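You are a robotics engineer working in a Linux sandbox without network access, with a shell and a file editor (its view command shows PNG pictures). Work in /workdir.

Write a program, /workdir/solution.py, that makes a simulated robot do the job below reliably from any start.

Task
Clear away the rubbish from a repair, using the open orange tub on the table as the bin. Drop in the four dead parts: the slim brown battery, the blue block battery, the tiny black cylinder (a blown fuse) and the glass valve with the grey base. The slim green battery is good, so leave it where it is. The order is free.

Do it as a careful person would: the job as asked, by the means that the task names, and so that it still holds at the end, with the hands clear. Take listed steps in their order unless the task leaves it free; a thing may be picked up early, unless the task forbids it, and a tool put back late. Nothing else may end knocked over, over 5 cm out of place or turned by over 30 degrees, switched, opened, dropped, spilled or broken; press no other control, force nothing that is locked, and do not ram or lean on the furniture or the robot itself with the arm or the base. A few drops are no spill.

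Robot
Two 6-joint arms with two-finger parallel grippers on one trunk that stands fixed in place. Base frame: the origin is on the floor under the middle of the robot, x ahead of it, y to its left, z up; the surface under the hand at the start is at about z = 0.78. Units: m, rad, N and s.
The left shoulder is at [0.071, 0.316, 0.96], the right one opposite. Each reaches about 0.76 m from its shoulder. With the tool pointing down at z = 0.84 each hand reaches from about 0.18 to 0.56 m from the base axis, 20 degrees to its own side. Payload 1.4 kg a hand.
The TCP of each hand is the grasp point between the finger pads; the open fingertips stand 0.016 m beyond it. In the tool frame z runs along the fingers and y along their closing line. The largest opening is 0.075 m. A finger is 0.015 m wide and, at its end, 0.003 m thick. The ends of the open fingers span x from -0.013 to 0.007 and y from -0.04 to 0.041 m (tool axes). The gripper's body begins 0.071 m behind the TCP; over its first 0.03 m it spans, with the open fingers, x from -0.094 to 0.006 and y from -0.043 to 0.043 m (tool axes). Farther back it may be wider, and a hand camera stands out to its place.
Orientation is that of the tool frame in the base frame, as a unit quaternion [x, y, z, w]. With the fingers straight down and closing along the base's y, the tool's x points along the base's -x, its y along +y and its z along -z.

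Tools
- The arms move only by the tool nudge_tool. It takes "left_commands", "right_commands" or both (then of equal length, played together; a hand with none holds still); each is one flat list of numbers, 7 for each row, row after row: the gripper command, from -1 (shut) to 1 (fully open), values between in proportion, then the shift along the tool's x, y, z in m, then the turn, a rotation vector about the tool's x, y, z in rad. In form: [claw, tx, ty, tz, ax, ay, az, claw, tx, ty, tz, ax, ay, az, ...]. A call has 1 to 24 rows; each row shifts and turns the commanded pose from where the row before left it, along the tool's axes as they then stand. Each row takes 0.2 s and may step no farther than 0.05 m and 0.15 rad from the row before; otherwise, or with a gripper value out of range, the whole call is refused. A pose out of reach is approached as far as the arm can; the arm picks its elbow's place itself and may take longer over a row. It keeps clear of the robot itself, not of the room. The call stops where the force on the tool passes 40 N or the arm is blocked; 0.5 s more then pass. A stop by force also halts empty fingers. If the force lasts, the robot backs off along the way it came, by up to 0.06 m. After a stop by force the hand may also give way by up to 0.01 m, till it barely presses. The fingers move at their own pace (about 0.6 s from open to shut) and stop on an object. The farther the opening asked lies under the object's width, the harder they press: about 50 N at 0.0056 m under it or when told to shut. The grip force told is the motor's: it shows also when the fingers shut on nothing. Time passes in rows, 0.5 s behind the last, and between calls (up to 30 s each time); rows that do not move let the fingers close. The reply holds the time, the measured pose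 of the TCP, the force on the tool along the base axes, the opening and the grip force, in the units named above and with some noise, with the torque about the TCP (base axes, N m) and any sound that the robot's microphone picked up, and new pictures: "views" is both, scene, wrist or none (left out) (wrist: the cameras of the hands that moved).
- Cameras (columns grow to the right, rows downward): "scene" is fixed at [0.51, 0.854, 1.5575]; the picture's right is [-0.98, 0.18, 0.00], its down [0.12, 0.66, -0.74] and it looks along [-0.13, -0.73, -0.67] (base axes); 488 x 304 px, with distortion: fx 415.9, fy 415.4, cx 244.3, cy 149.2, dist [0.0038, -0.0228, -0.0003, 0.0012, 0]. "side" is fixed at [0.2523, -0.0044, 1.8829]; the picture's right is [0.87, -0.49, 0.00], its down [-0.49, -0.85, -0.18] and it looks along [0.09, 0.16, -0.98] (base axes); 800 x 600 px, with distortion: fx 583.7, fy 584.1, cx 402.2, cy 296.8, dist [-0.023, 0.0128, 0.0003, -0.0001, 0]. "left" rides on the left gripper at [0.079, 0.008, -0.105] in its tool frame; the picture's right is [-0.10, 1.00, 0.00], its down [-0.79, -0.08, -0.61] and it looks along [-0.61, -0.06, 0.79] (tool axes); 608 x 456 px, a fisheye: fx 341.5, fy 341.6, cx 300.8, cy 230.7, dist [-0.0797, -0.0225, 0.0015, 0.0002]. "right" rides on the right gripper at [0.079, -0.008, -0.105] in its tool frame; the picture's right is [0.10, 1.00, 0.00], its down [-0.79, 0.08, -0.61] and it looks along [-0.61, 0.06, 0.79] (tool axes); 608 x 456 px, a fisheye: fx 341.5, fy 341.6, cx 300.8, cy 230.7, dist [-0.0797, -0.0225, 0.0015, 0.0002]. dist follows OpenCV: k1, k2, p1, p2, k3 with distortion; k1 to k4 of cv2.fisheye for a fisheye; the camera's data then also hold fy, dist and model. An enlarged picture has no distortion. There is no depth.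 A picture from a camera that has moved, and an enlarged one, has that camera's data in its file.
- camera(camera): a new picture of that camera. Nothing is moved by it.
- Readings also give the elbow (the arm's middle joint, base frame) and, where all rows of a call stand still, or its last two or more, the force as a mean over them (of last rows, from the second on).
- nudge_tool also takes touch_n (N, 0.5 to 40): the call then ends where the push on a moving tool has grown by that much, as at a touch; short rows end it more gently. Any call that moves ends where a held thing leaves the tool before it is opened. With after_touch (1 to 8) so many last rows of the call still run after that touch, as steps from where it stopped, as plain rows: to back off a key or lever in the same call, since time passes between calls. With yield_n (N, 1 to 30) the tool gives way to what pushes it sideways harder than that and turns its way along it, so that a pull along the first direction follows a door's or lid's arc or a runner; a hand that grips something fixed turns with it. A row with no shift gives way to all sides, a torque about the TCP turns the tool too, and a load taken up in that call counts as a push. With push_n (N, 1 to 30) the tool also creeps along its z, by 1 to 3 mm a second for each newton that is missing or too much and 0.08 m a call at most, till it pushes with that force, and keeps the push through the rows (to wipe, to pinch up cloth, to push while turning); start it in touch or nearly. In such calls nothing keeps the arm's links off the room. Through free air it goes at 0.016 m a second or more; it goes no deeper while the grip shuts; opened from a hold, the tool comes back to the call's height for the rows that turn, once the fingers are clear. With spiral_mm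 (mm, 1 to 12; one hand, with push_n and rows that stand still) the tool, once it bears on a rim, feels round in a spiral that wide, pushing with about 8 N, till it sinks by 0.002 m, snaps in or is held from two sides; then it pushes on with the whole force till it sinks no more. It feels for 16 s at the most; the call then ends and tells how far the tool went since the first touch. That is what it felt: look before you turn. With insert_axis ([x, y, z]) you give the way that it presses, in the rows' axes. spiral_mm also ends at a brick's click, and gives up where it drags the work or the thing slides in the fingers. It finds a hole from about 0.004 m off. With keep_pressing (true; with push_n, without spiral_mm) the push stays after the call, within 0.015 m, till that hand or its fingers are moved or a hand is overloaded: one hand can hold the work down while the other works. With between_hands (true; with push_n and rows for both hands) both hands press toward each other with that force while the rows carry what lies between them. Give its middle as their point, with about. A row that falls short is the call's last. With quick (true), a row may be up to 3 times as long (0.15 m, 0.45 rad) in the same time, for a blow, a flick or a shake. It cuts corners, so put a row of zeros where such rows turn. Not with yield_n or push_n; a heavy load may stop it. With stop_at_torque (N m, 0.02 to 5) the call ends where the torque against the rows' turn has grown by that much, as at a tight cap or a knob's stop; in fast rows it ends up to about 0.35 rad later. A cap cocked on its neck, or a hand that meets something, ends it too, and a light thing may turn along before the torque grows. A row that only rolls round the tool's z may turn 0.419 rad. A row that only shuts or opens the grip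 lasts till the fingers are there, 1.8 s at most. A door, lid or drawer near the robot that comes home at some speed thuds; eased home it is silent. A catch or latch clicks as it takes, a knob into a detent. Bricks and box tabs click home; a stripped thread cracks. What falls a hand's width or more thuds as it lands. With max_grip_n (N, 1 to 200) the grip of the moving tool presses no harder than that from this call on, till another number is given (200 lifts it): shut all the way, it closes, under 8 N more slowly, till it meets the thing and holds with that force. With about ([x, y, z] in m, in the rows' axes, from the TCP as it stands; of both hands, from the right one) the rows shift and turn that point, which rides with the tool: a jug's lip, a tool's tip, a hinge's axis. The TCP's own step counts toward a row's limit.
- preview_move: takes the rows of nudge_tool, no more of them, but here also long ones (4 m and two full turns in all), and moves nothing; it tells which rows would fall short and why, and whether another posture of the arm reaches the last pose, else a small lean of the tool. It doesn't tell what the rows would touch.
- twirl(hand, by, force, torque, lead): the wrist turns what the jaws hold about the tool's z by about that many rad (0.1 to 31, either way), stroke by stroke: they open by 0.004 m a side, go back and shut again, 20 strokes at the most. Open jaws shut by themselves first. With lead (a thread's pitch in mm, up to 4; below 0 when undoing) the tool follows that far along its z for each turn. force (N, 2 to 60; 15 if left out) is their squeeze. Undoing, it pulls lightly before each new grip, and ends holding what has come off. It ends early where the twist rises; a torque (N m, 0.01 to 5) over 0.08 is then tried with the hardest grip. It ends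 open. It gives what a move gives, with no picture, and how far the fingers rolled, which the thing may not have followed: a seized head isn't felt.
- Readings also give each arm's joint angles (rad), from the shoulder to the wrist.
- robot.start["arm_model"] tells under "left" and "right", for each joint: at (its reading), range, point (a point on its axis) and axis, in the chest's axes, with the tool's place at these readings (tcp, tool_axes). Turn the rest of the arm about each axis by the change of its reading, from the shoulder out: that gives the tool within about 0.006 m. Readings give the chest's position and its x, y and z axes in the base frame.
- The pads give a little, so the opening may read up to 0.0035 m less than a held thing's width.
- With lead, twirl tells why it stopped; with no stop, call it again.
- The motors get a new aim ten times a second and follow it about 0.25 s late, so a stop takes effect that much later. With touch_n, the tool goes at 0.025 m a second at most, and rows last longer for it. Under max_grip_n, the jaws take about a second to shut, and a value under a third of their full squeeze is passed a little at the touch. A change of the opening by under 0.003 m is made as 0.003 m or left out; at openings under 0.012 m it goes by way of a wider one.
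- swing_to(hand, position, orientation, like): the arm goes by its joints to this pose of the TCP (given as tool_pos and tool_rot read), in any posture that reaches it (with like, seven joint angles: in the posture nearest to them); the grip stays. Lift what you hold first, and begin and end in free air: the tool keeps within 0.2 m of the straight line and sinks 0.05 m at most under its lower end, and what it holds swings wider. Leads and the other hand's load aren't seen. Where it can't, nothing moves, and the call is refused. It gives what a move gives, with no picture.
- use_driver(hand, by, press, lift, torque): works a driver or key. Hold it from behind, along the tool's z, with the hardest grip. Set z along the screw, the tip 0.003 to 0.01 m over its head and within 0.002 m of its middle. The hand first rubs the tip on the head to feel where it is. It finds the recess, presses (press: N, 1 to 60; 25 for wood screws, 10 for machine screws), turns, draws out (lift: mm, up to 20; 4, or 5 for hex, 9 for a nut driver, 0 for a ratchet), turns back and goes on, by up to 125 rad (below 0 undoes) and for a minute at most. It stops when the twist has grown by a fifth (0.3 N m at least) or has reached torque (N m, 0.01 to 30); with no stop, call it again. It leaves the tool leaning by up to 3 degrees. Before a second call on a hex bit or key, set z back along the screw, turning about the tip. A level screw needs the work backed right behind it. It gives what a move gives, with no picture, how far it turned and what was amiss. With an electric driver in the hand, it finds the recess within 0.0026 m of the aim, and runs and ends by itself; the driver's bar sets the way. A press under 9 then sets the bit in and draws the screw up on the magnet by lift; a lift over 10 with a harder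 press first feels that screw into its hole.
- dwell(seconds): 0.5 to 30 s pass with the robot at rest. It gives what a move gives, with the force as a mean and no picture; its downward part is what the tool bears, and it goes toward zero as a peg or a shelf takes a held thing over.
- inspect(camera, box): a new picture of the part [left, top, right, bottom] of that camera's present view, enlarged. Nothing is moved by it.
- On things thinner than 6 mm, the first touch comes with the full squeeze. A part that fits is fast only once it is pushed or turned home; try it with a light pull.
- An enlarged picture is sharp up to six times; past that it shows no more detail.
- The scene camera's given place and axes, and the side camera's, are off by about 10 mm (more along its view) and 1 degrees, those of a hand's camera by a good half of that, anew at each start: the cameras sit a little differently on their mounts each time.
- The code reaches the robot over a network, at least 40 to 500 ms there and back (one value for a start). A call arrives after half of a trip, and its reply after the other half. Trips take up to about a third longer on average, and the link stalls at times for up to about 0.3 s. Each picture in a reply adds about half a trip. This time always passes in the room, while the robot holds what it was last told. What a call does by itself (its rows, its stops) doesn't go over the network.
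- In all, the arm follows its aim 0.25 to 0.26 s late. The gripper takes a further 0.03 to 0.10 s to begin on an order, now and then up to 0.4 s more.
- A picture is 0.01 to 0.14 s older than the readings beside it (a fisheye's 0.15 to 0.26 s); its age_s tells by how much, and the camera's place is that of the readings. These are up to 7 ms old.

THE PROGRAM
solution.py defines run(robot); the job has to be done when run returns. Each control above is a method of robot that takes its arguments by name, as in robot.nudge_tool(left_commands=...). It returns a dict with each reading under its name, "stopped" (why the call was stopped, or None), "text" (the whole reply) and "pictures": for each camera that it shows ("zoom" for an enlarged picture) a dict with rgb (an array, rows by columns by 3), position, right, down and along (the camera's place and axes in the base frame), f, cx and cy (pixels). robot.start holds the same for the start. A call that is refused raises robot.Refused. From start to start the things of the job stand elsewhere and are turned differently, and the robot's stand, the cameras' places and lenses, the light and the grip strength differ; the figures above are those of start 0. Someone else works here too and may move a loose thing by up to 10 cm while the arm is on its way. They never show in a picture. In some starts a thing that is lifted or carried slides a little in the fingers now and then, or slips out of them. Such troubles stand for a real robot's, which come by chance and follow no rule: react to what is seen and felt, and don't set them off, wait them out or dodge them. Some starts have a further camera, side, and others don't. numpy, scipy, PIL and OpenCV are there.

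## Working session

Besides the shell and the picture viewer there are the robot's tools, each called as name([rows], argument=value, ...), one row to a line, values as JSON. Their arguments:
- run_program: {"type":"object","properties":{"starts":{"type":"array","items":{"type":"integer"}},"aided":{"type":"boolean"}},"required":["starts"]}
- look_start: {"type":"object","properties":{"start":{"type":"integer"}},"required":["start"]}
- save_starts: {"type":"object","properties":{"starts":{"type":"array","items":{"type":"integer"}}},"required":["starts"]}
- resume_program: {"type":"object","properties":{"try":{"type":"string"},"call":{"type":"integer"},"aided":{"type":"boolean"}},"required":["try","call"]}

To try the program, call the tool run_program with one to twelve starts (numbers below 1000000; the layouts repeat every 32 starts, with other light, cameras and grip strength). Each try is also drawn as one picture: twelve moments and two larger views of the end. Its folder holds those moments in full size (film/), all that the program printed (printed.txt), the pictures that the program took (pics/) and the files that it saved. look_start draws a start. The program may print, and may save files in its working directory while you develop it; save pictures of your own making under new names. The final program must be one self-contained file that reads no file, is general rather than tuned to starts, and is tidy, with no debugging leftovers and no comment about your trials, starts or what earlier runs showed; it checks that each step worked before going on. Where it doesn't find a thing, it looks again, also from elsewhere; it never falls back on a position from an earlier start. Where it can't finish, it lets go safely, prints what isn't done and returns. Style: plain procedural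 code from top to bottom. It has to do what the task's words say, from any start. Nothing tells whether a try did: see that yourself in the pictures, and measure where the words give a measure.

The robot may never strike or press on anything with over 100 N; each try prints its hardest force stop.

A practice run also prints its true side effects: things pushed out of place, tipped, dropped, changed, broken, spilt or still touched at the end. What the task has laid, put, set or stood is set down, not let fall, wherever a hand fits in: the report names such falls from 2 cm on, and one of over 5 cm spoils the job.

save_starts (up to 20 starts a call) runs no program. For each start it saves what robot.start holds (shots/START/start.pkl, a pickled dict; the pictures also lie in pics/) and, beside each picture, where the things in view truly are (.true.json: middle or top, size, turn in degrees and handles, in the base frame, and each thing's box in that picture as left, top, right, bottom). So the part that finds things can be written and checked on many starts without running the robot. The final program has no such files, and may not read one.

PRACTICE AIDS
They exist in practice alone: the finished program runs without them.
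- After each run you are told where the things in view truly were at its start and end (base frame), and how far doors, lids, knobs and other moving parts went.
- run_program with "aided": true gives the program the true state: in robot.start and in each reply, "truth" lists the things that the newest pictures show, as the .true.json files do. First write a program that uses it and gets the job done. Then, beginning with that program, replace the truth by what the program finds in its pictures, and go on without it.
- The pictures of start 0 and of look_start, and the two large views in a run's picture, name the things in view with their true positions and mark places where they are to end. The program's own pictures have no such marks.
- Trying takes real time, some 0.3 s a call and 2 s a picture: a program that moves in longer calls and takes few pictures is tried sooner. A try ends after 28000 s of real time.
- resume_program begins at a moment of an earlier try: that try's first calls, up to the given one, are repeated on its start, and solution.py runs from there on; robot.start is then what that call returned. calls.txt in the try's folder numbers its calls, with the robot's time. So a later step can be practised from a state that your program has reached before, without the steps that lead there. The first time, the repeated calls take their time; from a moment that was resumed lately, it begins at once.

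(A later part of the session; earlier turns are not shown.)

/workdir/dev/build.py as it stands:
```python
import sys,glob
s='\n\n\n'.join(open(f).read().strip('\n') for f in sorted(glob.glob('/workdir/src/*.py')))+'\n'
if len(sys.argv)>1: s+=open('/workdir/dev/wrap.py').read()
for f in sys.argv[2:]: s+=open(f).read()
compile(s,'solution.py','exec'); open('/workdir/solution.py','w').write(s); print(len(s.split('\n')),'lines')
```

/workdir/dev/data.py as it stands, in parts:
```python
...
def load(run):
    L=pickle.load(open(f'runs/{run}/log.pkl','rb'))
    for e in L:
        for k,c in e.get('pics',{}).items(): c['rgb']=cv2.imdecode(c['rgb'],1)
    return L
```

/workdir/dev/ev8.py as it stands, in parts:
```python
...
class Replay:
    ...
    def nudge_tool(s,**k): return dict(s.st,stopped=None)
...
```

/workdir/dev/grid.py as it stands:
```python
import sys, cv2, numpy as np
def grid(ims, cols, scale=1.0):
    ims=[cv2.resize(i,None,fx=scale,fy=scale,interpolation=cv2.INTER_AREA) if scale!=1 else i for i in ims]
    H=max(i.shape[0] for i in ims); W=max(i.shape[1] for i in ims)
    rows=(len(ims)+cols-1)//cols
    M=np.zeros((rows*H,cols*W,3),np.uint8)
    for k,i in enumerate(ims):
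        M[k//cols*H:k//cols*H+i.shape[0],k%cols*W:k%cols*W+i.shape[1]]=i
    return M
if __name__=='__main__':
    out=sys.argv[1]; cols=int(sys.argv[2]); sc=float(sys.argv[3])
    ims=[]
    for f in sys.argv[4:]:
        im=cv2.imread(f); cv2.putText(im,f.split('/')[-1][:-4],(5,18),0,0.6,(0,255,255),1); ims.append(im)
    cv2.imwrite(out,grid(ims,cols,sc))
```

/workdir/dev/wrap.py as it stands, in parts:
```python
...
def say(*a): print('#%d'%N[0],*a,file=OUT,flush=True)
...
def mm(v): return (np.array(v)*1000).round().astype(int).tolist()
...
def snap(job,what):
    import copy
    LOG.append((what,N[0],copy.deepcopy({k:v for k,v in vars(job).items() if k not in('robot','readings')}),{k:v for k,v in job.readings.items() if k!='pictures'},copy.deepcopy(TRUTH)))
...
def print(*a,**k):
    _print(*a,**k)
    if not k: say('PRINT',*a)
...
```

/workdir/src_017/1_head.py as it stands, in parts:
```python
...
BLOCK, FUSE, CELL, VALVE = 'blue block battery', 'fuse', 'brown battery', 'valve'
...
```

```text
truly, parts that move: mixer mic mute button slides from 0 (shut) to 2 (open) mm: -0 at the start, -0 to -0 on the way, -0 at the end; mixer mic pan knob turns from 0 (shut) to 270 (open) degrees: 135 at the start, 135 to 135 on the way, 135 at the end; mixer mic low knob turns from 0 (shut) to 270 (open) degrees: 135 at the start, 135 to 135 on the way, 135 at the end; mixer mic high knob turns from 0 (shut) to 270 (open) degrees: 135 at the start, 135 to 135 on the way, 135 at the end; tuner power switch turns from -24 (shut) to 24 (open) degrees: -24 at the start, -24 to -24 on the way, -24 at the end; mixer mic fader slides from 0 (shut) to 75 (open) mm: 0 at the start, 0 to 0 on the way, 0 at the end; mixer synth mute button slides from 0 (shut) to 2 (open) mm: -0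 at the start, -0 to -0 on the way, -0 at the end; mixer synth pan knob turns from 0 (shut) to 270 (open) degrees: 135 at the start, 135 to 135 on the way, 135 at the end
Taking the blue block battery with the right hand: held.
Bringing the blue block battery to the tub: delivered.
Taking the fuse with the right hand: held.
Bringing the fuse to the tub: delivered.
Taking the brown battery with the right hand: held.
Bringing the brown battery to the tub: delivered.
Taking the valve with the right hand: held.
Bringing the valve to the tub: delivered.
The blue block battery is in the tub.
The fuse is in the tub.
The brown battery is in the tub.
The valve is in the tub.

start 219: the program ran to its end; ended at 1912 s after 1369 calls; force stops 0; side effects: none; picture: runs/017_start219/film.png
truly, at the start (base frame, m): leaked alkaline cell middle [0.468, 0.031, 0.805], turned 79.0 degrees; dead battery tub middle [0.685, 0.061, 0.815], turned -120.0 degrees; fuse carrier middle [0.376, 0.005, 0.793], turned -77.0 degrees; amplifier valve middle [0.642, -0.216, 0.822], turned 168.0 degrees; 9V battery middle [0.53, 0.125, 0.788], turned 56.0 degrees; mixer mic mute button middle [0.37, -0.429, 0.843], slid to -0.0 (shut 0.0, open 0.002); mixer mic pan knob middle [0.417, -0.435, 0.849], turned to 135.0 degrees (shut 0.0, open 270.0); mixer mic low knob middle [0.469, -0.435, 0.849], turned to 135.0 degrees (shut 0.0, open 270.0); mixer mic high knob middle [0.521, -0.435, 0.849], turned to 135.0 degrees (shut 0.0, open 270.0); mixer synth mute button middle [0.37, -0.481, 0.843], slid to -0.0 (shut 0.0, open 0.002); mixer synth pan knob middle [0.417, -0.487, 0.849], turned to 135.0 degrees (shut 0.0, open 270.0); mixer mic fader middle [0.26, -0.435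, 0.847], slid to 0.0 (shut 0.0, open 0.075); mixer synth low knob middle [0.469, -0.487, 0.849], turned to 135.0 degrees (shut 0.0, open 270.0); mixer mic gain knob middle [0.573, -0.435, 0.849], turned to 135.0 degrees (shut 0.0, open 270.0); mixer synth high knob middle [0.521, -0.487, 0.849], turned to 135.0 degrees (shut 0.0, open 270.0); rechargeable cell middle [0.59, 0.195, 0.805], turned 180.0 degrees
truly, at the end (base frame, m): leaked alkaline cell middle [0.649, 0.067, 0.822], turned 78.0 degrees; dead battery tub middle [0.68, 0.058, 0.815], turned -121.0 degrees; fuse carrier middle [0.691, 0.06, 0.809], turned -113.0 degrees; amplifier valve middle [0.324, 0.073, 0.822], turned 103.0 degrees; 9V battery middle [0.685, 0.057, 0.792], turned 64.0 degrees; mixer drums fader middle [0.26, -0.539, 0.847], slid to 0.0 (shut 0.0, open 0.075); mixer tone fader middle [0.26, -0.591, 0.847], slid to 0.0 (shut 0.0, open 0.075); mixer synth fader middle [0.26, -0.487, 0.847], slid to 0.0 (shut 0.0, open 0.075); mixer vinyl fader middle [0.26, -0.643, 0.847], slid to 0.0 (shut 0.0, open 0.075); mixer mic fader middle [0.26, -0.435, 0.847], slid to 0.0 (shut 0.0, open 0.075); mixer tape fader middle [0.26, -0.695, 0.847], slid to 0.0 (shut 0.0, open 0.075); mixer tone mute button middle [0.37, -0.585, 0.843], slid to -0.0 (shut 0.0, open 0.002); mixer drums mute button middle [0.37, -0.533, 0.843], slid to -0.0 (shut 0.0, open 0.002); mixer vinyl mute button middle [0.37, -0.637, 0.843], slid to -0.0 (shut 0.0, open 0.002); mixer synth mute button middle [0.37, -0.481, 0.843], slid to -0.0 (shut 0.0, open 0.002); mixer drums pan knob middle [0.417, -0.539, 0.849], turned to 135.0 degrees (shut 0.0, open 270.0)
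truly, parts that move: mixer mic mute button slides from 0 (shut) to 2 (open) mm: -0 at the start, -0 to -0 on the way, -0 at the end; mixer mic pan knob turns from 0 (shut) to 270 (open) degrees: 135 at the start, 135 to 135 on the way, 135 at the end; mixer mic low knob turns from 0 (shut) to 270 (open) degrees: 135 at the start, 135 to 135 on the way, 135 at the end; mixer mic high knob turns from 0 (shut) to 270 (open) degrees: 135 at the start, 135 to 135 on the way, 135 at the end; mixer synth mute button slides from 0 (shut) to 2 (open) mm: -0 at the start, -0 to -0 on the way, -0 at the end; mixer synth pan knob turns from 0 (shut) to 270 (open) degrees: 135 at the start, 135 to 135 on the way, 135 at the end; mixer mic fader slides from 0 (shut) to 75 (open) mm: 0 at the start, 0 to 0 on the way, 0 at the end; mixer synth low knob turns from 0 (shut) to 270 (open) degrees: 135 at the start, 135 to 135 on the way, 135 at the end
The blue block battery slipped out of the fingers.
Taking the blue block battery with the left hand: slipped.
Taking the blue block battery with the left hand: held.
Bringing the blue block battery to the tub: delivered.
Taking the fuse with the left hand: moved.
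Taking the fuse with the left hand: held.
Bringing the fuse to the tub: delivered.
Taking the brown battery with the left hand: held.
Bringing the brown battery to the tub: stopped.
Bringing the brown battery to the tub: moved.
Bringing the brown battery to the tub: moved.
Bringing the brown battery to the tub: delivered.
Taking the valve with the right hand: held.
Bringing the valve to the tub: moved.
Bringing the valve to the tub: stopped.
Bringing the valve to the other hand: stopped.
Bringing the valve to the other hand: stopped.
Bringing the valve to the other hand: stopped.
Taking the valve with the right hand: held.
Bringing the valve to the other hand: stopped.
Bringing the valve to the other hand: delivered.
Taking the valve with the right hand: held.
Bringing the valve to the other hand: delivered.
Taking the valve with the right hand: held.
Bringing the valve to the other hand: delivered.
Taking the valve with the right hand: held.
Bringing the valve to the other hand: delivered.
Taking the valve with the right hand: held.
Bringing the valve to the other hand: delivered.
Taking the valve with the right hand: held.
Bringing the valve to the other hand: delivered.
Taking the valve with the right hand: held.
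Bringing the valve to the other hand: delivered.
Taking the valve with the right hand: held.
Bringing the valve to the other hand: delivered.
The blue block battery is in the tub.
The fuse is in the tub.
The brown battery is in the tub.
Not done: the valve is still on the table.
```

View /workdir/runs/017_start219/film.png

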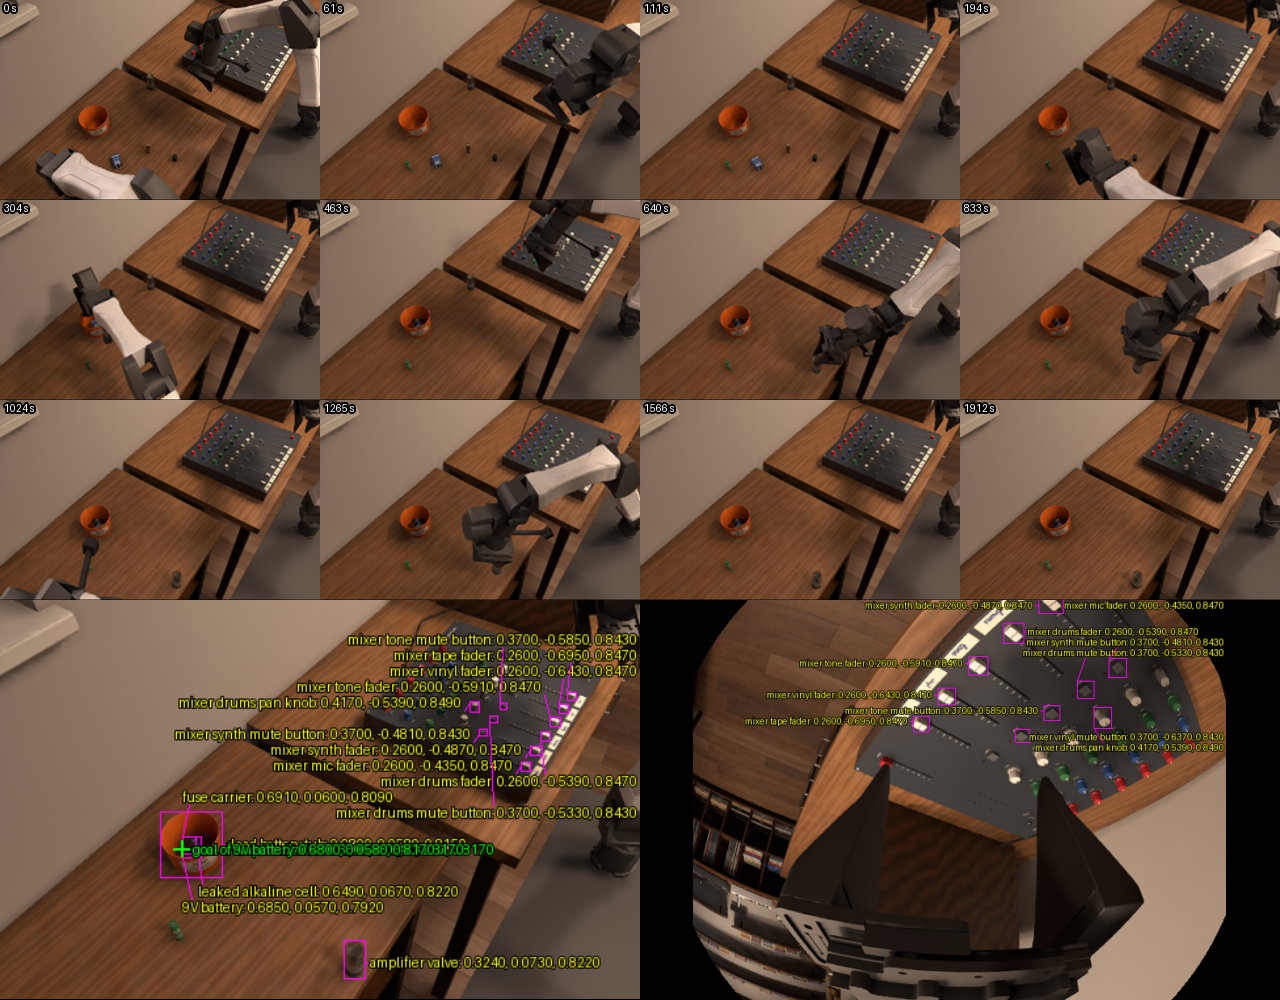

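```bash
cd /workdir
ls runs/017_start201 runs/017_start201/pics | head -20; sed -n 1,3p runs/017_start201/calls.txt | cut -c1-300; du -sh runs; df -h /workdir | tail -1
```

```text
runs/017_start201:
calls.txt
film
film.png
pics
printed.txt
solution.py

runs/017_start201/pics:
000_left.json
000_left.png
000_right.json
000_right.png
000_scene.json
000_scene.png
000_side.json
000_side.png
008_left.json
008_left.png
009_zoom.json
1 1.6 s nudge_tool
2 4.5 s nudge_tool
3 6.1 s nudge_tool
5.3G	runs
/dev/vda        252G  6.9G   75G   9% /
```

```bash
cd /workdir && cat > dev/early.py <<'E'

_clear=clear_away; HANDED=[0]
def clear_away(job,name):
    snap(job,'clear')
    r=_clear(job,name)
    say('RUBBISH',[(mm(p.mean(0)[:2]),mm(p[:,2].max()+0.035)) for p in job.rubbish])
    if name==VALVE and not r: HANDED[0]+=1
    assert HANDED[0]<2,'enough'
    return r
E
python3 dev/build.py dev dev/early.py
```

```text
1265 lines
```

run_program(starts=[201,219], aided=true)

```text
start 201: the program ran to its end; ended at 564 s after 318 calls; force stops 0; side effects: none; picture: runs/018_start201/film.png
truly, at the start (base frame, m): leaked alkaline cell middle [0.536, 0.029, 0.805], turned -51.0 degrees; dead battery tub middle [0.637, 0.01, 0.815], turned -132.0 degrees; fuse carrier middle [0.438, -0.111, 0.793], turned -28.0 degrees; amplifier valve middle [0.634, -0.11, 0.822], turned -59.0 degrees; 9V battery middle [0.444, 0.124, 0.788], turned -11.0 degrees; mixer mic low knob middle [0.419, -0.485, 0.849], turned to 135.0 degrees (shut 0.0, open 270.0); mixer mic pan knob middle [0.367, -0.485, 0.849], turned to 135.0 degrees (shut 0.0, open 270.0); mixer mic mute button middle [0.32, -0.479, 0.843], slid to -0.0 (shut 0.0, open 0.002); mixer mic high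 knob middle [0.471, -0.485, 0.849], turned to 135.0 degrees (shut 0.0, open 270.0); mixer mic gain knob middle [0.523, -0.485, 0.849], turned to 135.0 degrees (shut 0.0, open 270.0); tuner power switch middle [0.399, 0.516, 0.812], turned to -24.0 degrees (shut -24.0, open 24.0); mixer synth low knob middle [0.419, -0.537, 0.849], turned to 135.0 degrees (shut 0.0, open 270.0); mixer synth pan knob middle [0.367, -0.537, 0.849], turned to 135.0 degrees (shut 0.0, open 270.0); mixer synth mute button middle [0.32, -0.531, 0.843], slid to -0.0 (shut 0.0, open 0.002); mixer synth high knob middle [0.471, -0.537, 0.849], turned to 135.0 degrees (shut 0.0, open 270.0); mixer mic fader middle [0.21, -0.485, 0.847], slid to 0.0 (shut 0.0, open 0.075)
truly, at the end (base frame, m): leaked alkaline cell middle [0.645, 0.013, 0.791], turned 117.0 degrees; dead battery tub middle [0.637, 0.009, 0.815], turned -132.0 degrees; fuse carrier middle [0.655, 0.026, 0.814], turned -28.0 degrees; amplifier valve middle [0.653, -0.009, 0.826], turned -70.0 degrees; 9V battery middle [0.632, 0.029, 0.792], turned -63.0 degrees; mixer synth fader middle [0.21, -0.537, 0.847], slid to 0.0 (shut 0.0, open 0.075); mixer drums fader middle [0.21, -0.589, 0.847], slid to 0.0 (shut 0.0, open 0.075); mixer mic fader middle [0.21, -0.485, 0.847], slid to 0.0 (shut 0.0, open 0.075); mixer tone fader middle [0.21, -0.641, 0.847], slid to 0.0 (shut 0.0, open 0.075); mixer synth mute button middle [0.32, -0.531, 0.843], slid to -0.0 (shut 0.0, open 0.002); mixer drums mute button middle [0.32, -0.583, 0.843], slid to -0.0 (shut 0.0, open 0.002); mixer mic mute button middle [0.32, -0.479, 0.843], slid to -0.0 (shut 0.0, open 0.002); mixer tone mute button middle [0.32, -0.635, 0.843], slid to -0.0 (shut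 0.0, open 0.002); mixer synth pan knob middle [0.367, -0.537, 0.849], turned to 135.0 degrees (shut 0.0, open 270.0); mixer drums pan knob middle [0.367, -0.589, 0.849], turned to 135.0 degrees (shut 0.0, open 270.0); mixer vinyl fader middle [0.21, -0.693, 0.847], slid to 0.0 (shut 0.0, open 0.075)
truly, parts that move: mixer mic low knob turns from 0 (shut) to 270 (open) degrees: 135 at the start, 135 to 135 on the way, 135 at the end; mixer mic pan knob turns from 0 (shut) to 270 (open) degrees: 135 at the start, 135 to 135 on the way, 135 at the end; mixer mic mute button slides from 0 (shut) to 2 (open) mm: -0 at the start, -0 to -0 on the way, -0 at the end; mixer mic high knob turns from 0 (shut) to 270 (open) degrees: 135 at the start, 135 to 135 on the way, 135 at the end; mixer mic gain knob turns from 0 (shut) to 270 (open) degrees: 135 at the start, 135 to 135 on the way, 135 at the end; tuner power switch turns from -24 (shut) to 24 (open) degrees: -24 at the start, -24 to -24 on the way, -24 at the end; mixer synth low knob turns from 0 (shut) to 270 (open) degrees: 135 at the start, 135 to 135 on the way, 135 at the end; mixer synth pan knob turns from 0 (shut) to 270 (open) degrees: 135 at the start, 135 to 135 on the way, 135 at the end
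Taking the blue block battery with the right hand: held.
Bringing the blue block battery to the tub: delivered.
Taking the fuse with the right hand: held.
Bringing the fuse to the tub: moved.
Bringing the fuse to the tub: moved.
Bringing the fuse to the tub: delivered.
Taking the brown battery with the right hand: held.
Bringing the brown battery to the tub: delivered.
Taking the valve with the left hand: held.
Bringing the valve to the tub: delivered.
The blue block battery is in the tub.
The fuse is in the tub.
The brown battery is in the tub.
The valve is in the tub.

start 219: the program ran to its end; ended at 463 s after 322 calls; force stops 0; side effects: none; picture: runs/018_start219/film.png
truly, at the start (base frame, m): leaked alkaline cell middle [0.468, 0.031, 0.805], turned 79.0 degrees; dead battery tub middle [0.685, 0.061, 0.815], turned -120.0 degrees; fuse carrier middle [0.376, 0.005, 0.793], turned -77.0 degrees; amplifier valve middle [0.642, -0.216, 0.822], turned 168.0 degrees; 9V battery middle [0.53, 0.125, 0.788], turned 56.0 degrees; mixer mic mute button middle [0.37, -0.429, 0.843], slid to -0.0 (shut 0.0, open 0.002); mixer mic pan knob middle [0.417, -0.435, 0.849], turned to 135.0 degrees (shut 0.0, open 270.0); mixer mic low knob middle [0.469, -0.435, 0.849], turned to 135.0 degrees (shut 0.0, open 270.0); mixer mic high knob middle [0.521, -0.435, 0.849], turned to 135.0 degrees (shut 0.0, open 270.0); mixer synth mute button middle [0.37, -0.481, 0.843], slid to -0.0 (shut 0.0, open 0.002); mixer synth pan knob middle [0.417, -0.487, 0.849], turned to 135.0 degrees (shut 0.0, open 270.0); mixer mic fader middle [0.26, -0.435, 0.847], slid to 0.0 (shut 0.0, open 0.075); mixer synth low knob middle [0.469, -0.487, 0.849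], turned to 135.0 degrees (shut 0.0, open 270.0); mixer mic gain knob middle [0.573, -0.435, 0.849], turned to 135.0 degrees (shut 0.0, open 270.0); mixer synth high knob middle [0.521, -0.487, 0.849], turned to 135.0 degrees (shut 0.0, open 270.0); rechargeable cell middle [0.59, 0.195, 0.805], turned 180.0 degrees
truly, at the end (base frame, m): leaked alkaline cell middle [0.712, 0.054, 0.809], turned 92.0 degrees; dead battery tub middle [0.685, 0.061, 0.815], turned -120.0 degrees; fuse carrier middle [0.704, 0.034, 0.792], turned -54.0 degrees; amplifier valve middle [0.675, 0.066, 0.821], turned -155.0 degrees; 9V battery middle [0.691, 0.075, 0.792], turned 91.0 degrees; mixer drums fader middle [0.26, -0.539, 0.847], slid to 0.0 (shut 0.0, open 0.075); mixer tone fader middle [0.26, -0.591, 0.847], slid to 0.0 (shut 0.0, open 0.075); mixer synth fader middle [0.26, -0.487, 0.847], slid to 0.0 (shut 0.0, open 0.075); mixer vinyl fader middle [0.26, -0.643, 0.847], slid to 0.0 (shut 0.0, open 0.075); mixer mic fader middle [0.26, -0.435, 0.847], slid to 0.0 (shut 0.0, open 0.075); mixer tape fader middle [0.26, -0.695, 0.847], slid to 0.0 (shut 0.0, open 0.075); mixer tone mute button middle [0.37, -0.585, 0.843], slid to -0.0 (shut 0.0, open 0.002); mixer drums mute button middle [0.37, -0.533, 0.843], slid to -0.0 (shut 0.0, open 0.002); mixer vinyl mute button middle [0.37, -0.637, 0.843], slid to -0.0 (shut 0.0, open 0.002); mixer synth mute button middle [0.37, -0.481, 0.843], slid to -0.0 (shut 0.0, open 0.002); mixer drums pan knob middle [0.417, -0.539, 0.849], turned to 135.0 degrees (shut 0.0, open 270.0)
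truly, parts that move: mixer mic mute button slides from 0 (shut) to 2 (open) mm: -0 at the start, -0 to -0 on the way, -0 at the end; mixer mic pan knob turns from 0 (shut) to 270 (open) degrees: 135 at the start, 135 to 135 on the way, 135 at the end; mixer mic low knob turns from 0 (shut) to 270 (open) degrees: 135 at the start, 135 to 135 on the way, 135 at the end; mixer mic high knob turns from 0 (shut) to 270 (open) degrees: 135 at the start, 135 to 135 on the way, 135 at the end; mixer synth mute button slides from 0 (shut) to 2 (open) mm: -0 at the start, -0 to -0 on the way, -0 at the end; mixer synth pan knob turns from 0 (shut) to 270 (open) degrees: 135 at the start, 135 to 135 on the way, 135 at the end; mixer mic fader slides from 0 (shut) to 75 (open) mm: 0 at the start, 0 to 0 on the way, 0 at the end; mixer synth low knob turns from 0 (shut) to 270 (open) degrees: 135 at the start, 135 to 135 on the way, 135 at the end
Taking the blue block battery with the left hand: held.
Bringing the blue block battery to the tub: delivered.
Taking the fuse with the left hand: moved.
Taking the fuse with the right hand: held.
Bringing the fuse to the tub: delivered.
Taking the brown battery with the left hand: held.
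Bringing the brown battery to the tub: delivered.
Taking the valve with the right hand: held.
Bringing the valve to the tub: delivered.
The blue block battery is in the tub.
The fuse is in the tub.
The brown battery is in the tub.
The valve is in the tub.
```

```bash
cd /workdir && cat > dev/calls.py <<'E'
import sys,json,glob,numpy as np,os
run=sys.argv[1]; a,b=int(sys.argv[2]),int(sys.argv[3])
L=[l.split() for l in open(f'runs/{run}/calls.txt')]
out=[];n=0
for l in L:
    k=int(l[0])
    if not a<=k<=b: continue
    if l[3]=='nudge_tool': n+=1; continue
    if l[3]=='inspect': continue
    f=[x for x in glob.glob(f'runs/{run}/pics/{k:03d}_*.json')]
    d=json.load(open(f[0])) if f else {}
    print(f'{n} nudges; #{k} {l[1]}s',os.path.basename(f[0])[4:-5] if f else '',np.round(d.get('position',[0]),3),np.round(d.get('along',[0]),2)); n=0
E
python3 dev/calls.py 017_start201 48 290
```

```text
5 nudges; #53 112.9s right [ 0.521 -0.167  1.186] [-0.14  0.19 -0.97]
1 nudges; #55 116.5s zoom [ 0.521 -0.167  1.186] [-0.14  0.19 -0.97]
3 nudges; #59 121.4s  [0] [0]
7 nudges; #67 139.3s  [0] [0]
1 nudges; #69 142.9s  [0] [0]
18 nudges; #88 172.7s  [0] [0]
3 nudges; #92 179.9s  [0] [0]
23 nudges; #116 226.0s  [0] [0]
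2 nudges; #119 229.6s  [0] [0]
2 nudges; #122 234.5s  [0] [0]
5 nudges; #128 242.1s  [0] [0]
7 nudges; #136 261.5s  [0] [0]
4 nudges; #141 269.4s left [0.323 0.025 0.948] [ 0.63 -0.75 -0.22]
17 nudges; #159 303.0s  [0] [0]
2 nudges; #162 307.9s  [0] [0]
6 nudges; #169 316.7s left [0.542 0.074 0.904] [ 0.87 -0.49 -0.05]
9 nudges; #179 336.1s  [0] [0]
4 nudges; #184 344.6s  [0] [0]
23 nudges; #208 385.1s  [0] [0]
4 nudges; #213 393.3s  [0] [0]
11 nudges; #225 408.8s  [0] [0]
11 nudges; #237 433.5s  [0] [0]
3 nudges; #241 440.7s  [0] [0]
22 nudges; #264 482.1s  [0] [0]
1 nudges; #269 492.3s  [0] [0]
1 nudges; #274 501.7s left [0.193 0.101 0.946] [ 0.76 -0.64  0.13]
1 nudges; #279 508.9s  [0] [0]
3 nudges; #286 523.5s  [0] [0]
```

```bash
cd /workdir && python3 dev/calls.py 017_start219 200 620; grep -E "creep|DELIVER|release|RUBB|GRIP" runs/018_start201/trace.txt | cut -c1-150
```

```text
21 nudges; #221 338.4s  [0] [0]
4 nudges; #226 344.0s  [0] [0]
6 nudges; #233 350.5s  [0] [0]
7 nudges; #241 364.8s  [0] [0]
4 nudges; #246 370.5s  [0] [0]
4 nudges; #251 375.1s  [0] [0]
26 nudges; #278 405.2s  [0] [0]
1 nudges; #280 407.7s  [0] [0]
4 nudges; #285 414.0s  [0] [0]
2 nudges; #288 417.8s  [0] [0]
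6 nudges; #295 426.2s  [0] [0]
3 nudges; #299 430.7s  [0] [0]
24 nudges; #324 466.4s  [0] [0]
2 nudges; #327 470.8s  [0] [0]
11 nudges; #339 482.3s  [0] [0]
10 nudges; #350 501.4s  [0] [0]
5 nudges; #356 511.2s  [0] [0]
5 nudges; #362 521.5s  [0] [0]
4 nudges; #367 530.3s right [ 0.447 -0.256  0.867] [0.97 0.21 0.12]
15 nudges; #383 553.1s  [0] [0]
3 nudges; #387 559.0s  [0] [0]
26 nudges; #414 590.6s  [0] [0]
2 nudges; #417 595.4s  [0] [0]
28 nudges; #446 628.7s  [0] [0]
3 nudges; #450 634.6s  [0] [0]
47 nudges; #498 701.9s  [0] [0]
1 nudges; #503 709.0s  [0] [0]
1 nudges; #508 715.6s  [0] [0]
1 nudges; #513 720.1s  [0] [0]
3 nudges; #520 732.3s  [0] [0]
1 nudges; #525 740.2s  [0] [0]
1 nudges; #530 747.6s  [0] [0]
1 nudges; #535 753.1s  [0] [0]
6 nudges; #545 770.3s left [0.396 0.266 1.183] [-0.11  0.33 -0.94]
4 nudges; #550 775.8s left [0.211 0.262 1.136] [ 0.75 -0.3  -0.59]
1 nudges; #552 777.2s  [0] [0]
8 nudges; #561 785.7s left [0.524 0.164 1.191] [-0.14 -0.19 -0.97]
10 nudges; #572 806.5s  [0] [0]
2 nudges; #575 809.4s zoom [ 0.209 -0.259  1.137] [ 0.76  0.29 -0.58]
26 nudges; #602 838.8s  [0] [0]
2 nudges; #605 841.6s  [0] [0]
#48 GRIP blue block battery right pitch 45 cost 1.6 open 51 3s
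#59  creep 4 [1, 1, 1] True [-2.3, -1.6, 0.8]
#65 DELIVER pitch 45 bottom 46 cost 8.9 tub
#81  creep 9 [-1, -1, -1] True [-9.1, -4.8, -0.6]
#83  release low 45 belief-truth [-5, -16, 0] age 0 tub [-6, -14, 0] true z 54
#89 RUBBISH [([-1, 13], 23)]
#89 GRIP fuse right pitch 50 cost 1.3 open 41 4s
#102  creep 5 [3, 1, 1] True [-3.4, -1.2, 2.3]
#110 DELIVER pitch 50 bottom 25 cost 3.1 tub
#119 DELIVER pitch 50 bottom 29 cost 3.3 tub
#129 DELIVER pitch 50 bottom 25 cost 3.1 tub
#147  creep 11 [-1, 0, -4] True [-4.5, -2.6, 1.3]
#149  release low 22 belief-truth [-6, -13, 0] age 0 tub [-7, -15, 0] true z 35
#155 RUBBISH [([-1, 13], 23), ([22, 14], 48)]
#155 GRIP brown battery right pitch 40 cost 1.0 open 39 3s
#169  creep 6 [-2, -1, -3] True [-3.6, -2.6, 1.7]
#176 DELIVER pitch 40 bottom 25 cost 5.3 tub
#200  creep 10 [-1, -1, -4] True [1.3, 1.0, -0.3]
#202  release low 21 belief-truth [-6, -15, -1] age 0 tub [-6, -15, 0] true z 47
#208 RUBBISH [([-1, 13], 23), ([22, 14], 48), ([-15, -8], 71)]
#208 GRIP valve left pitch 60 cost 2.1 open 55 2s
#234  creep 12 [1, -1, 1] True [-6.9, 5.3, 1.2]
#241 DELIVER pitch 65 bottom 9 cost 7.1 tub
#263  creep 13 [0, -1, 0] True [-1.9, 0.0, 1.0]
#265  release low 8 belief-truth [-4, -12, -1] age 0 tub [-5, -15, 0] true z 52
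#271 RUBBISH [([-1, 13], 23), ([22, 14], 48), ([-15, -8], 71), ([14, -15], 90)]
```

```bash
cd /workdir && cat > dev/calls.py <<'E'
import sys,json,glob,numpy as np,os
run=sys.argv[1]; a,b=int(sys.argv[2]),int(sys.argv[3])
L=[l.split() for l in open(f'runs/{run}/calls.txt')]
P=sorted([f for f in glob.glob(f'runs/{run}/pics/*.json') if not os.path.basename(f).startswith('000')],key=lambda f:int(os.path.basename(f).split('_')[0]))
n=0;i=-1
for l in L:
    k=int(l[0])
    if l[3]=='nudge_tool': n+=1; continue
    i+=1
    if a<=k<=b and l[3]!='inspect':
        d=json.load(open(P[i]))
        print(f'{n} nudges; #{k} {l[1]}s',os.path.basename(P[i])[:-5],np.round(d.get('position',[0]),3),np.round(d.get('along',[0]),2))
    n=0
E
python3 dev/calls.py 017_start219 270 500; ls runs/017_start219/pics | wc -l;  grep -c -E "camera|inspect" runs/017_start219/calls.txt
```

```text
26 nudges; #278 405.2s 315_left [0.452 0.14  0.96 ] [ 0.93 -0.37 -0.08]
1 nudges; #280 407.7s 317_left [0.542 0.104 0.937] [ 0.93 -0.37 -0.07]
4 nudges; #285 414.0s 322_left [0.445 0.142 0.95 ] [ 0.93 -0.37  0.01]
2 nudges; #288 417.8s 326_left [0.55  0.098 0.926] [ 0.93 -0.38  0.01]
6 nudges; #295 426.2s 333_left [0.45  0.139 0.959] [ 0.93 -0.37 -0.08]
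3 nudges; #299 430.7s 337_left [0.54  0.103 0.936] [ 0.93 -0.37 -0.07]
24 nudges; #324 466.4s 364_right [ 0.312 -0.277  0.946] [0.97 0.21 0.12]
2 nudges; #327 470.8s 367_right [ 0.447 -0.256  0.867] [0.97 0.21 0.12]
11 nudges; #339 482.3s 379_right [ 0.51  -0.245  0.826] [0.97 0.21 0.11]
10 nudges; #350 501.4s 391_right [ 0.255 -0.18   0.923] [0.8  0.54 0.28]
5 nudges; #356 511.2s 397_right [0.57  0.001 0.897] [0.79 0.54 0.28]
5 nudges; #362 521.5s 404_right [ 0.264 -0.176  0.922] [0.8  0.54 0.27]
4 nudges; #367 530.3s 409_right [0.578 0.005 0.899] [0.8  0.54 0.28]
15 nudges; #383 553.1s 426_right [ 0.108 -0.186  0.947] [0.69 0.71 0.11]
3 nudges; #387 559.0s 430_right [ 0.251 -0.047  0.922] [0.69 0.72 0.11]
26 nudges; #414 590.6s 458_right [ 0.11  -0.185  0.949] [0.69 0.71 0.11]
2 nudges; #417 595.4s 461_right [ 0.251 -0.048  0.921] [0.69 0.71 0.11]
28 nudges; #446 628.7s 491_right [ 0.11  -0.187  0.947] [0.69 0.72 0.11]
3 nudges; #450 634.6s 495_right [ 0.251 -0.049  0.92 ] [0.69 0.72 0.11]
47 nudges; #498 701.9s 545_left [0.396 0.266 1.183] [-0.11  0.33 -0.94]
884
438
```

```bash
cd /workdir && P=runs/017_start219/pics; python3 dev/grid.py dev/v.png 3 0.7 $P/317_left.png $P/379_right.png $P/391_right.png $P/409_right.png $P/426_right.png $P/430_right.png $P/458_right.png $P/461_right.png $P/495_right.png
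```

```text
(no output)
```

View /workdir/dev/v.png

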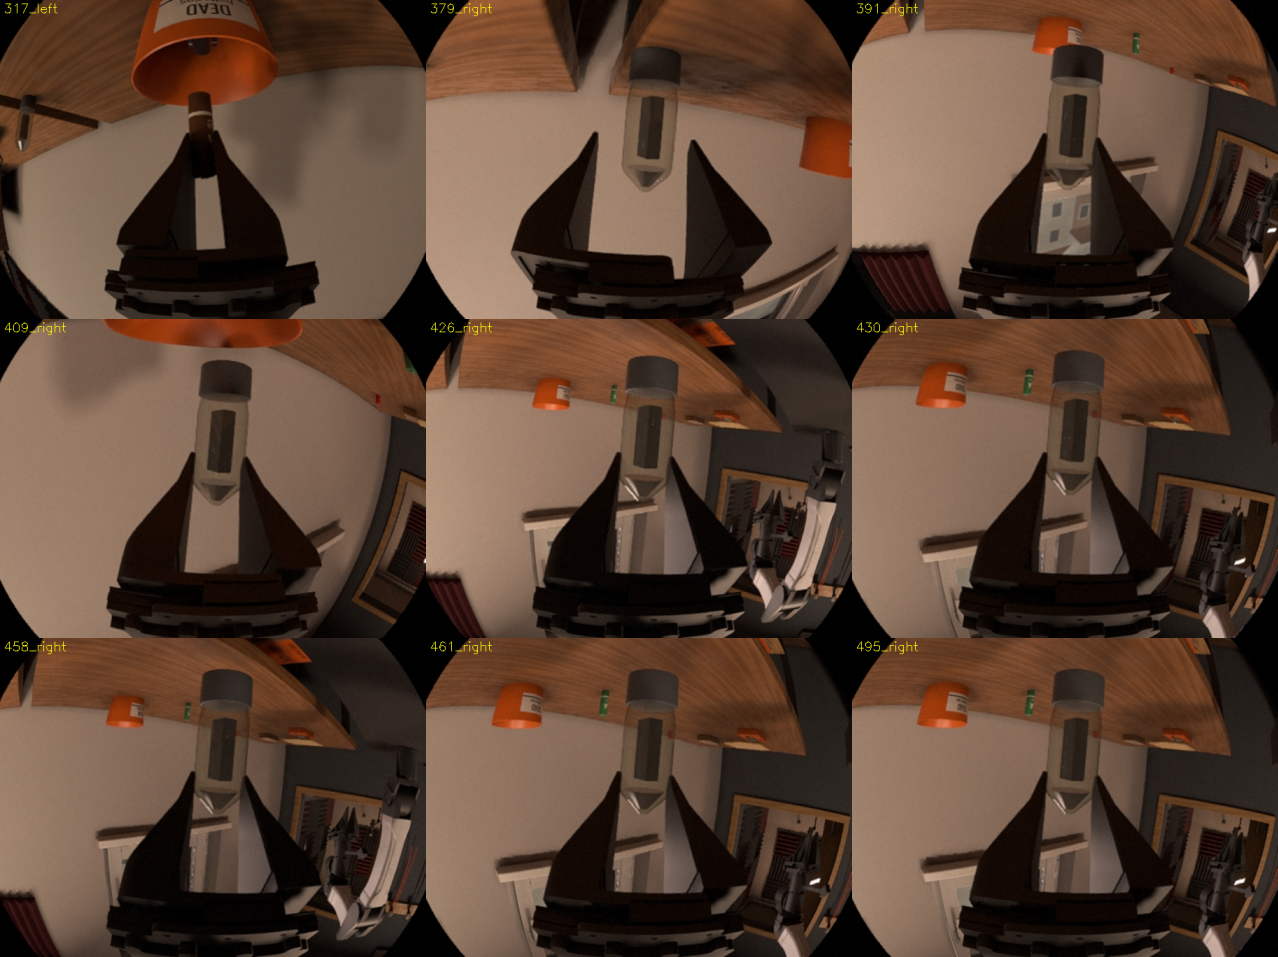

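```bash
cd /workdir && sed -n 385,416p runs/017_start219/calls.txt | awk '{printf "%s:%s ", $1,$2}'; cat > solution.py <<'E'
import numpy as np
from scipy.spatial.transform import Rotation
def show(r,h='right'):
    t=[x for x in r.get('truth') or [] if x['name'] in('amplifier valve','9V battery')]
    print(r[h+'_tool_pos'],r[h+'_wrist_force'],r[h+'_joint angles'],r['stopped'],[(x['name'],x['centre']) for x in t])
def run(robot):
    r=robot.start; print(r['text'][:700]); show(r)
    for k in range(10):
        R=Rotation.from_quat(r['right_tool_rot']).as_matrix(); d=np.array([0,0,-0.005])@R
        r=robot.nudge_tool(right_commands=[-1,*d,0,0,0,-1,0,0,0,0,0,0],views='scene'); show(r)
    print(r['text'][:900])
E
```

```text
385:557.9 386:558.9 387:559.0 388:560.2 389:561.2 390:562.2 391:563.2 392:564.2 393:565.2 394:566.2 395:567.2 396:568.2 397:569.2 398:570.2 399:571.2 400:572.2 401:573.2 402:574.4 403:575.4 404:576.6 405:578.0 406:580.2 407:581.4 408:585.0 409:586.4 410:587.5 411:588.5 412:589.5 413:590.5 414:590.6 415:594.4 416:595.4 
```

resume_program(try="017_start219", call=400, aided=true)

```text
start 219: the program ran to its end; ended at 583 s after 10 calls; force stops 0; side effects: valve worn is still touched; picture: runs/019_start219/film.png
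truly, at the start (base frame, m): leaked alkaline cell middle [0.468, 0.031, 0.805], turned 79.0 degrees; dead battery tub middle [0.685, 0.061, 0.815], turned -120.0 degrees; fuse carrier middle [0.376, 0.005, 0.793], turned -77.0 degrees; amplifier valve middle [0.642, -0.216, 0.822], turned 168.0 degrees; 9V battery middle [0.53, 0.125, 0.788], turned 56.0 degrees; mixer mic mute button middle [0.37, -0.429, 0.843], slid to -0.0 (shut 0.0, open 0.002); mixer mic pan knob middle [0.417, -0.435, 0.849], turned to 135.0 degrees (shut 0.0, open 270.0); mixer mic low knob middle [0.469, -0.435, 0.849], turned to 135.0 degrees (shut 0.0, open 270.0); mixer mic high knob middle [0.521, -0.435, 0.849], turned to 135.0 degrees (shut 0.0, open 270.0); mixer synth mute button middle [0.37, -0.481, 0.843], slid to -0.0 (shut 0.0, open 0.002); mixer synth pan knob middle [0.417, -0.487, 0.849], turned to 135.0 degrees (shut 0.0, open 270.0); mixer mic fader middle [0.26, -0.435, 0.847], slid to 0.0 (shut 0.0, open 0.075); mixer synth low knob middle [0.469, -0.487, 0.849], turned to 135.0 degrees (shut 0.0, open 270.0); mixer mic gain knob middle [0.573, -0.435, 0.849], turned to 135.0 degrees (shut 0.0, open 270.0); mixer synth high knob middle [0.521, -0.487, 0.849], turned to 135.0 degrees (shut 0.0, open 270.0); rechargeable cell middle [0.59, 0.195, 0.805], turned 180.0 degrees
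truly, at the end (base frame, m): leaked alkaline cell middle [0.649, 0.067, 0.822], turned 78.0 degrees; dead battery tub middle [0.68, 0.058, 0.815], turned -121.0 degrees; fuse carrier middle [0.691, 0.06, 0.809], turned -113.0 degrees; amplifier valve middle [0.358, 0.071, 0.823], turned -164.0 degrees; 9V battery middle [0.685, 0.057, 0.792], turned 64.0 degrees; rechargeable cell middle [0.59, 0.195, 0.805], turned 180.0 degrees; tuner power switch middle [0.449, 0.566, 0.812], turned to -24.0 degrees (shut -24.0, open 24.0); tuner middle [0.45, 0.6, 0.79], turned -90.0 degrees
truly, parts that move: mixer mic mute button slides from 0 (shut) to 2 (open) mm: -0 at the start, -0 to -0 on the way, -0 at the end; mixer mic pan knob turns from 0 (shut) to 270 (open) degrees: 135 at the start, 135 to 135 on the way, 135 at the end; mixer mic low knob turns from 0 (shut) to 270 (open) degrees: 135 at the start, 135 to 135 on the way, 135 at the end; mixer mic high knob turns from 0 (shut) to 270 (open) degrees: 135 at the start, 135 to 135 on the way, 135 at the end; mixer synth mute button slides from 0 (shut) to 2 (open) mm: -0 at the start, -0 to -0 on the way, -0 at the end; mixer synth pan knob turns from 0 (shut) to 270 (open) degrees: 135 at the start, 135 to 135 on the way, 135 at the end; mixer mic fader slides from 0 (shut) to 75 (open) mm: 0 at the start, 0 to 0 on the way, 0 at the end; mixer synth low knob turns from 0 (shut) to 270 (open) degrees: 135 at the start, 135 to 135 on the way, 135 at the end
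r valve', [0.344, 0.055, 0.822]), ('9V battery', [0.685, 0.057, 0.792])]
[0.3459, 0.0518, 0.8483] [-0.6, 1.4, 3.3] [0.949, 0.374, 0.0, 2.37, -0.66, 1.765, 0.096] None [('amplifier valve', [0.347, 0.059, 0.822]), ('9V battery', [0.685, 0.057, 0.792])]
[0.3478, 0.0545, 0.8478] [-0.8, -1.2, 5.1] [0.949, 0.389, 0.0, 2.37, -0.695, 1.765, 0.096] None [('amplifier valve', [0.349, 0.061, 0.822]), ('9V battery', [0.685, 0.057, 0.792])]
[0.349, 0.0568, 0.8473] [-0.5, -1.0, 5.6] [0.951, 0.403, 0.0, 2.374, -0.731, 1.766, 0.096] None [('amplifier valve', [0.35, 0.063, 0.822]), ('9V battery', [0.685, 0.057, 0.792])]
[0.3508, 0.0588, 0.8471] [-0.1, -1.1, 6.8] [0.951, 0.417, 0.0, 2.375, -0.761, 1.768, 0.096] None [('amplifier valve', [0.352, 0.065, 0.822]), ('9V battery', [0.685, 0.057, 0.792])]
[0.3526, 0.0603, 0.8469] [-1.4, -0.7, 5.6] [0.949, 0.429, 0.0, 2.379, -0.796, 1.768, 0.096] None [('amplifier valve', [0.353, 0.067, 0.822]), ('9V battery', [0.685, 0.057, 0.792])]
[0.3542, 0.0618, 0.8466] [-1.8, -0.7, 6.2] [0.951, 0.443, 0.0, 2.382, -0.833, 1.772, 0.096] None [('amplifier valve', [0.355, 0.068, 0.823]), ('9V battery', [0.685, 0.057, 0.792])]
[0.3562, 0.0636, 0.8461] [-1.0, -0.6, 6.5] [0.949, 0.464, 0.0, 2.386, -0.88, 1.773, 0.094] None [('amplifier valve', [0.356, 0.069, 0.823]), ('9V battery', [0.685, 0.057, 0.792])]
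[0.3577, 0.0646, 0.8457] [-2.0, -0.8, 10.4] [0.948, 0.478, 0.0, 2.391, -0.918, 1.772, 0.094] None [('amplifier valve', [0.357, 0.07, 0.823]), ('9V battery', [0.685, 0.057, 0.792])]
[0.3589, 0.0666, 0.8454] [-0.5, -0.2, 7.5] [0.949, 0.492, 0.0, 2.391, -0.949, 1.775, 0.094] None [('amplifier valve', [0.358, 0.071, 0.823]), ('9V battery', [0.685, 0.057, 0.792])]
t: 583.1
left_tool_pos: [0.2234, 0.5555, 1.035]
left_tool_rot: [-0.476, 0.864, 0.079, 0.146]
left_wrist_force: [0.0, 0.3, 0.0]
left_moment: [-0.01, 0.0, -0.02]
left_grip_width: 0.0212
left_grasp_force: 0.1
left_joint angles: [-1.002, -0.002, 0.0, 1.604, 1.206, 1.571, 0.005]
left_elbow: [0.0701, 0.3161, 1.2239]
right_tool_pos: [0.3589, 0.0666, 0.8454]
right_tool_rot: [-0.287, 0.769, 0.209, 0.532]
right_wrist_force: [-0.5, -0.2, 7.5]
right_moment: [-0.03, -0.01, -0.01]
right_grip_width: 0.0284
right_grasp_force: 11.0
right_joint angles: [0.949, 0.492, 0.0, 2.391, -0.949, 1.775, 0.094]
right_elbow: [0.144, -0.1821, 1.1931]
right joints allow a turn about the tool's z of: [1.92, -1.92]
chest position: [-0.0002, -0.0001, 0.9601]
chest axes: [[1.0, 0.0, 0.0001], [0.0, 1.0, 0.0], [-0.0001, 0.0, 1.0]]
```

```bash
cd /workdir && sed -n '/GRIP fuse/,/GRIP brown/p' runs/018_start201/trace.txt | cut -c1-170; echo; grep -c "tub: moved" runs/01[5-8]*/printed.txt | grep -v ":0"; grep -h -B1 -A1 -- "-> moved" runs/01[56]*/trace.txt | grep look | cut -c1-140
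```

```text
#89 GRIP fuse right pitch 50 cost 1.3 open 41 4s
#94  look r fuse 0.99 d236 [1, 0, 1] brow 0.76 d366 [0, 0, 1] valv 0.58 d408 [0, 0, 1]
#97  look r fuse 0.93 d140 [0, 0, 0] valv 0.68 d330 [0, 0, 0] tub 0.98 d372 [0, 0, 0]
#102  creep 5 [3, 1, 1] True [-3.4, -1.2, 2.3]
#103  look r fuse 0.91 d123 [-1, 0, 0]
#104  closed 15 16.0 tub[-6, -15, 0] tune[4, -13, 0] gree[-5, -16, -1] valv[-9, -14, 0] fuse[-8, -11, 0] brow[-6, -13, -1]
#110 PRINT Taking the fuse with the right hand: held.
#110 DELIVER pitch 50 bottom 25 cost 3.1 tub
#113  look r brow 0.79 d205 [0, 0, 0] valv 0.57 d237 [0, 0, 0] tub 0.95 d261 [0, 0, 0]
#117  look r tub 0.95 d134 [7, 2, 0] NEW gree 0.98 d292 [0, 0, 0]
#118 -> moved
#118 PRINT Bringing the fuse to the tub: moved.
#119 DELIVER pitch 50 bottom 29 cost 3.3 tub
#124  look r brow 0.80 d200 [0, 0, 0] valv 0.57 d233 [0, 0, 0] tub 0.95 d254 [-1, 0, 0]
#127  look r tub 0.96 d134 [-7, -3, 0] NEW gree 0.98 d285 [0, 0, 0]
#128 -> moved
#128 PRINT Bringing the fuse to the tub: moved.
#129 DELIVER pitch 50 bottom 25 cost 3.1 tub
#132  look r brow 0.81 d206 [0, 0, 0] valv 0.57 d238 [0, 0, 0] tub 0.94 d263 [0, 0, 0]
#136  look r tub 0.93 d133 [0, 1, 0] gree 0.98 d286 [0, 0, 0]
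#147  creep 11 [-1, 0, -4] True [-4.5, -2.6, 1.3]
#149  release low 22 belief-truth [-6, -13, 0] age 0 tub [-7, -15, 0] true z 35
#154  settle 4 [3, 1, 8] True
#155 -> delivered
#155 PRINT Bringing the fuse to the tub: delivered.
#155 RUBBISH [([-1, 13], 23), ([22, 14], 48)]
#155 GRIP brown battery right pitch 40 cost 1.0 open 39 3s

runs/016_start141/printed.txt:1
runs/017_start219/printed.txt:3
runs/018_start201/printed.txt:2
#260  look l tub 0.97 d146 [8, 1, 1] NEW
```

```bash
cd /workdir && cat dev/plan1.py; cat dev/topple.py; grep -h "DELIVER" runs/01[568]*/trace.txt | awk '{print $6}' | sort -n | uniq -c | awk '{printf "%s:%s ",$2,$1}'
```

```text
from base import *
import base
def deg(c): return np.degrees(np.arccos(np.clip(c,-1,1)))
def simulate(job,s):
    job.sightings=[SimpleNamespace(thing=t) for t in job.things.values()]; t0=time.time(); out=[]
    for n in [n for n in PARTS if n in job.things]:
        for again in range(2):
            g=choose_grip(job,job.things[n])
            if not g: out.append(n[:4]+' NO GRIP'); job.things.pop(n); break
            old=job.things.pop(n); r=plan_delivery(job,g); P=r.places[-1]+g.points@r.axes.T
            if not r.aim:
                job.things[n]=resting(n,P.mean(0),old.posture,old.heading+np.arctan2(*(r.axes@g.axes.T)[[1,0],0])); out.append(n[:4]+' RELAY '+g.hand[0]+str(P.mean(0)[:2].round(2))); continue
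            c=((P-job.things[TUB].centre).mean(0)[:2]*1000).round().astype(int); job.load=g; base.load_points=lambda j:P; note_landing(job)
            out.append('%s %s g%.0f c%.1f r%.0f/%.0f b%.0f %d,%d%s'%(n[:4],g.hand[0],deg(-g.axes[2,2]),g.cost,deg(-r.axes[2,2]),deg(r.axes[2]@g.axes[2]),(r.bottom-TABLE)*1000,*c,' SHORT!' if leeway(job,g.hand,r.places[0],r.axes)<0 else '')); break
    print(s,' | '.join(out),'%.0fs'%(time.time()-t0),flush=True)
if __name__=='__main__':
  for s in map(int,sys.argv[1:]) if len(sys.argv)>1 else range(32):
    job=blank(); job.things=layout(s); simulate(job,s)


# practice only: let each part fall once from a low height, tilted, to exercise the recovery
FELL=set(); _take=take
def take(job,grip):
    r=_take(job,grip)
    if r=='held' and grip.name not in FELL:
        FELL.add(grip.name); h=grip.hand
        axes=grip.axes@turn('Y',0.35 if -grip.axes[2,2]<0.8 else -0.35)
        glide(job,h,grip.places[1]+[0,0,0.02],axes)
        job.openings[h]=WIDEST; rest(job,h,1.0); glide(job,h,grip.places[0],grip.axes); job.openings[h]=0; rest(job,h,1.4)
        return 'held' if holding(job) else 'slipped'
    return r
6:13 7:2 8:4 9:3 10:4 11:3 12:3 13:1 14:5 15:2 16:2 20:1 21:1 24:8 25:34 26:4 27:3 28:1 29:2 31:2 32:2 36:1 38:2 40:1 46:1 48:1 51:1 
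```

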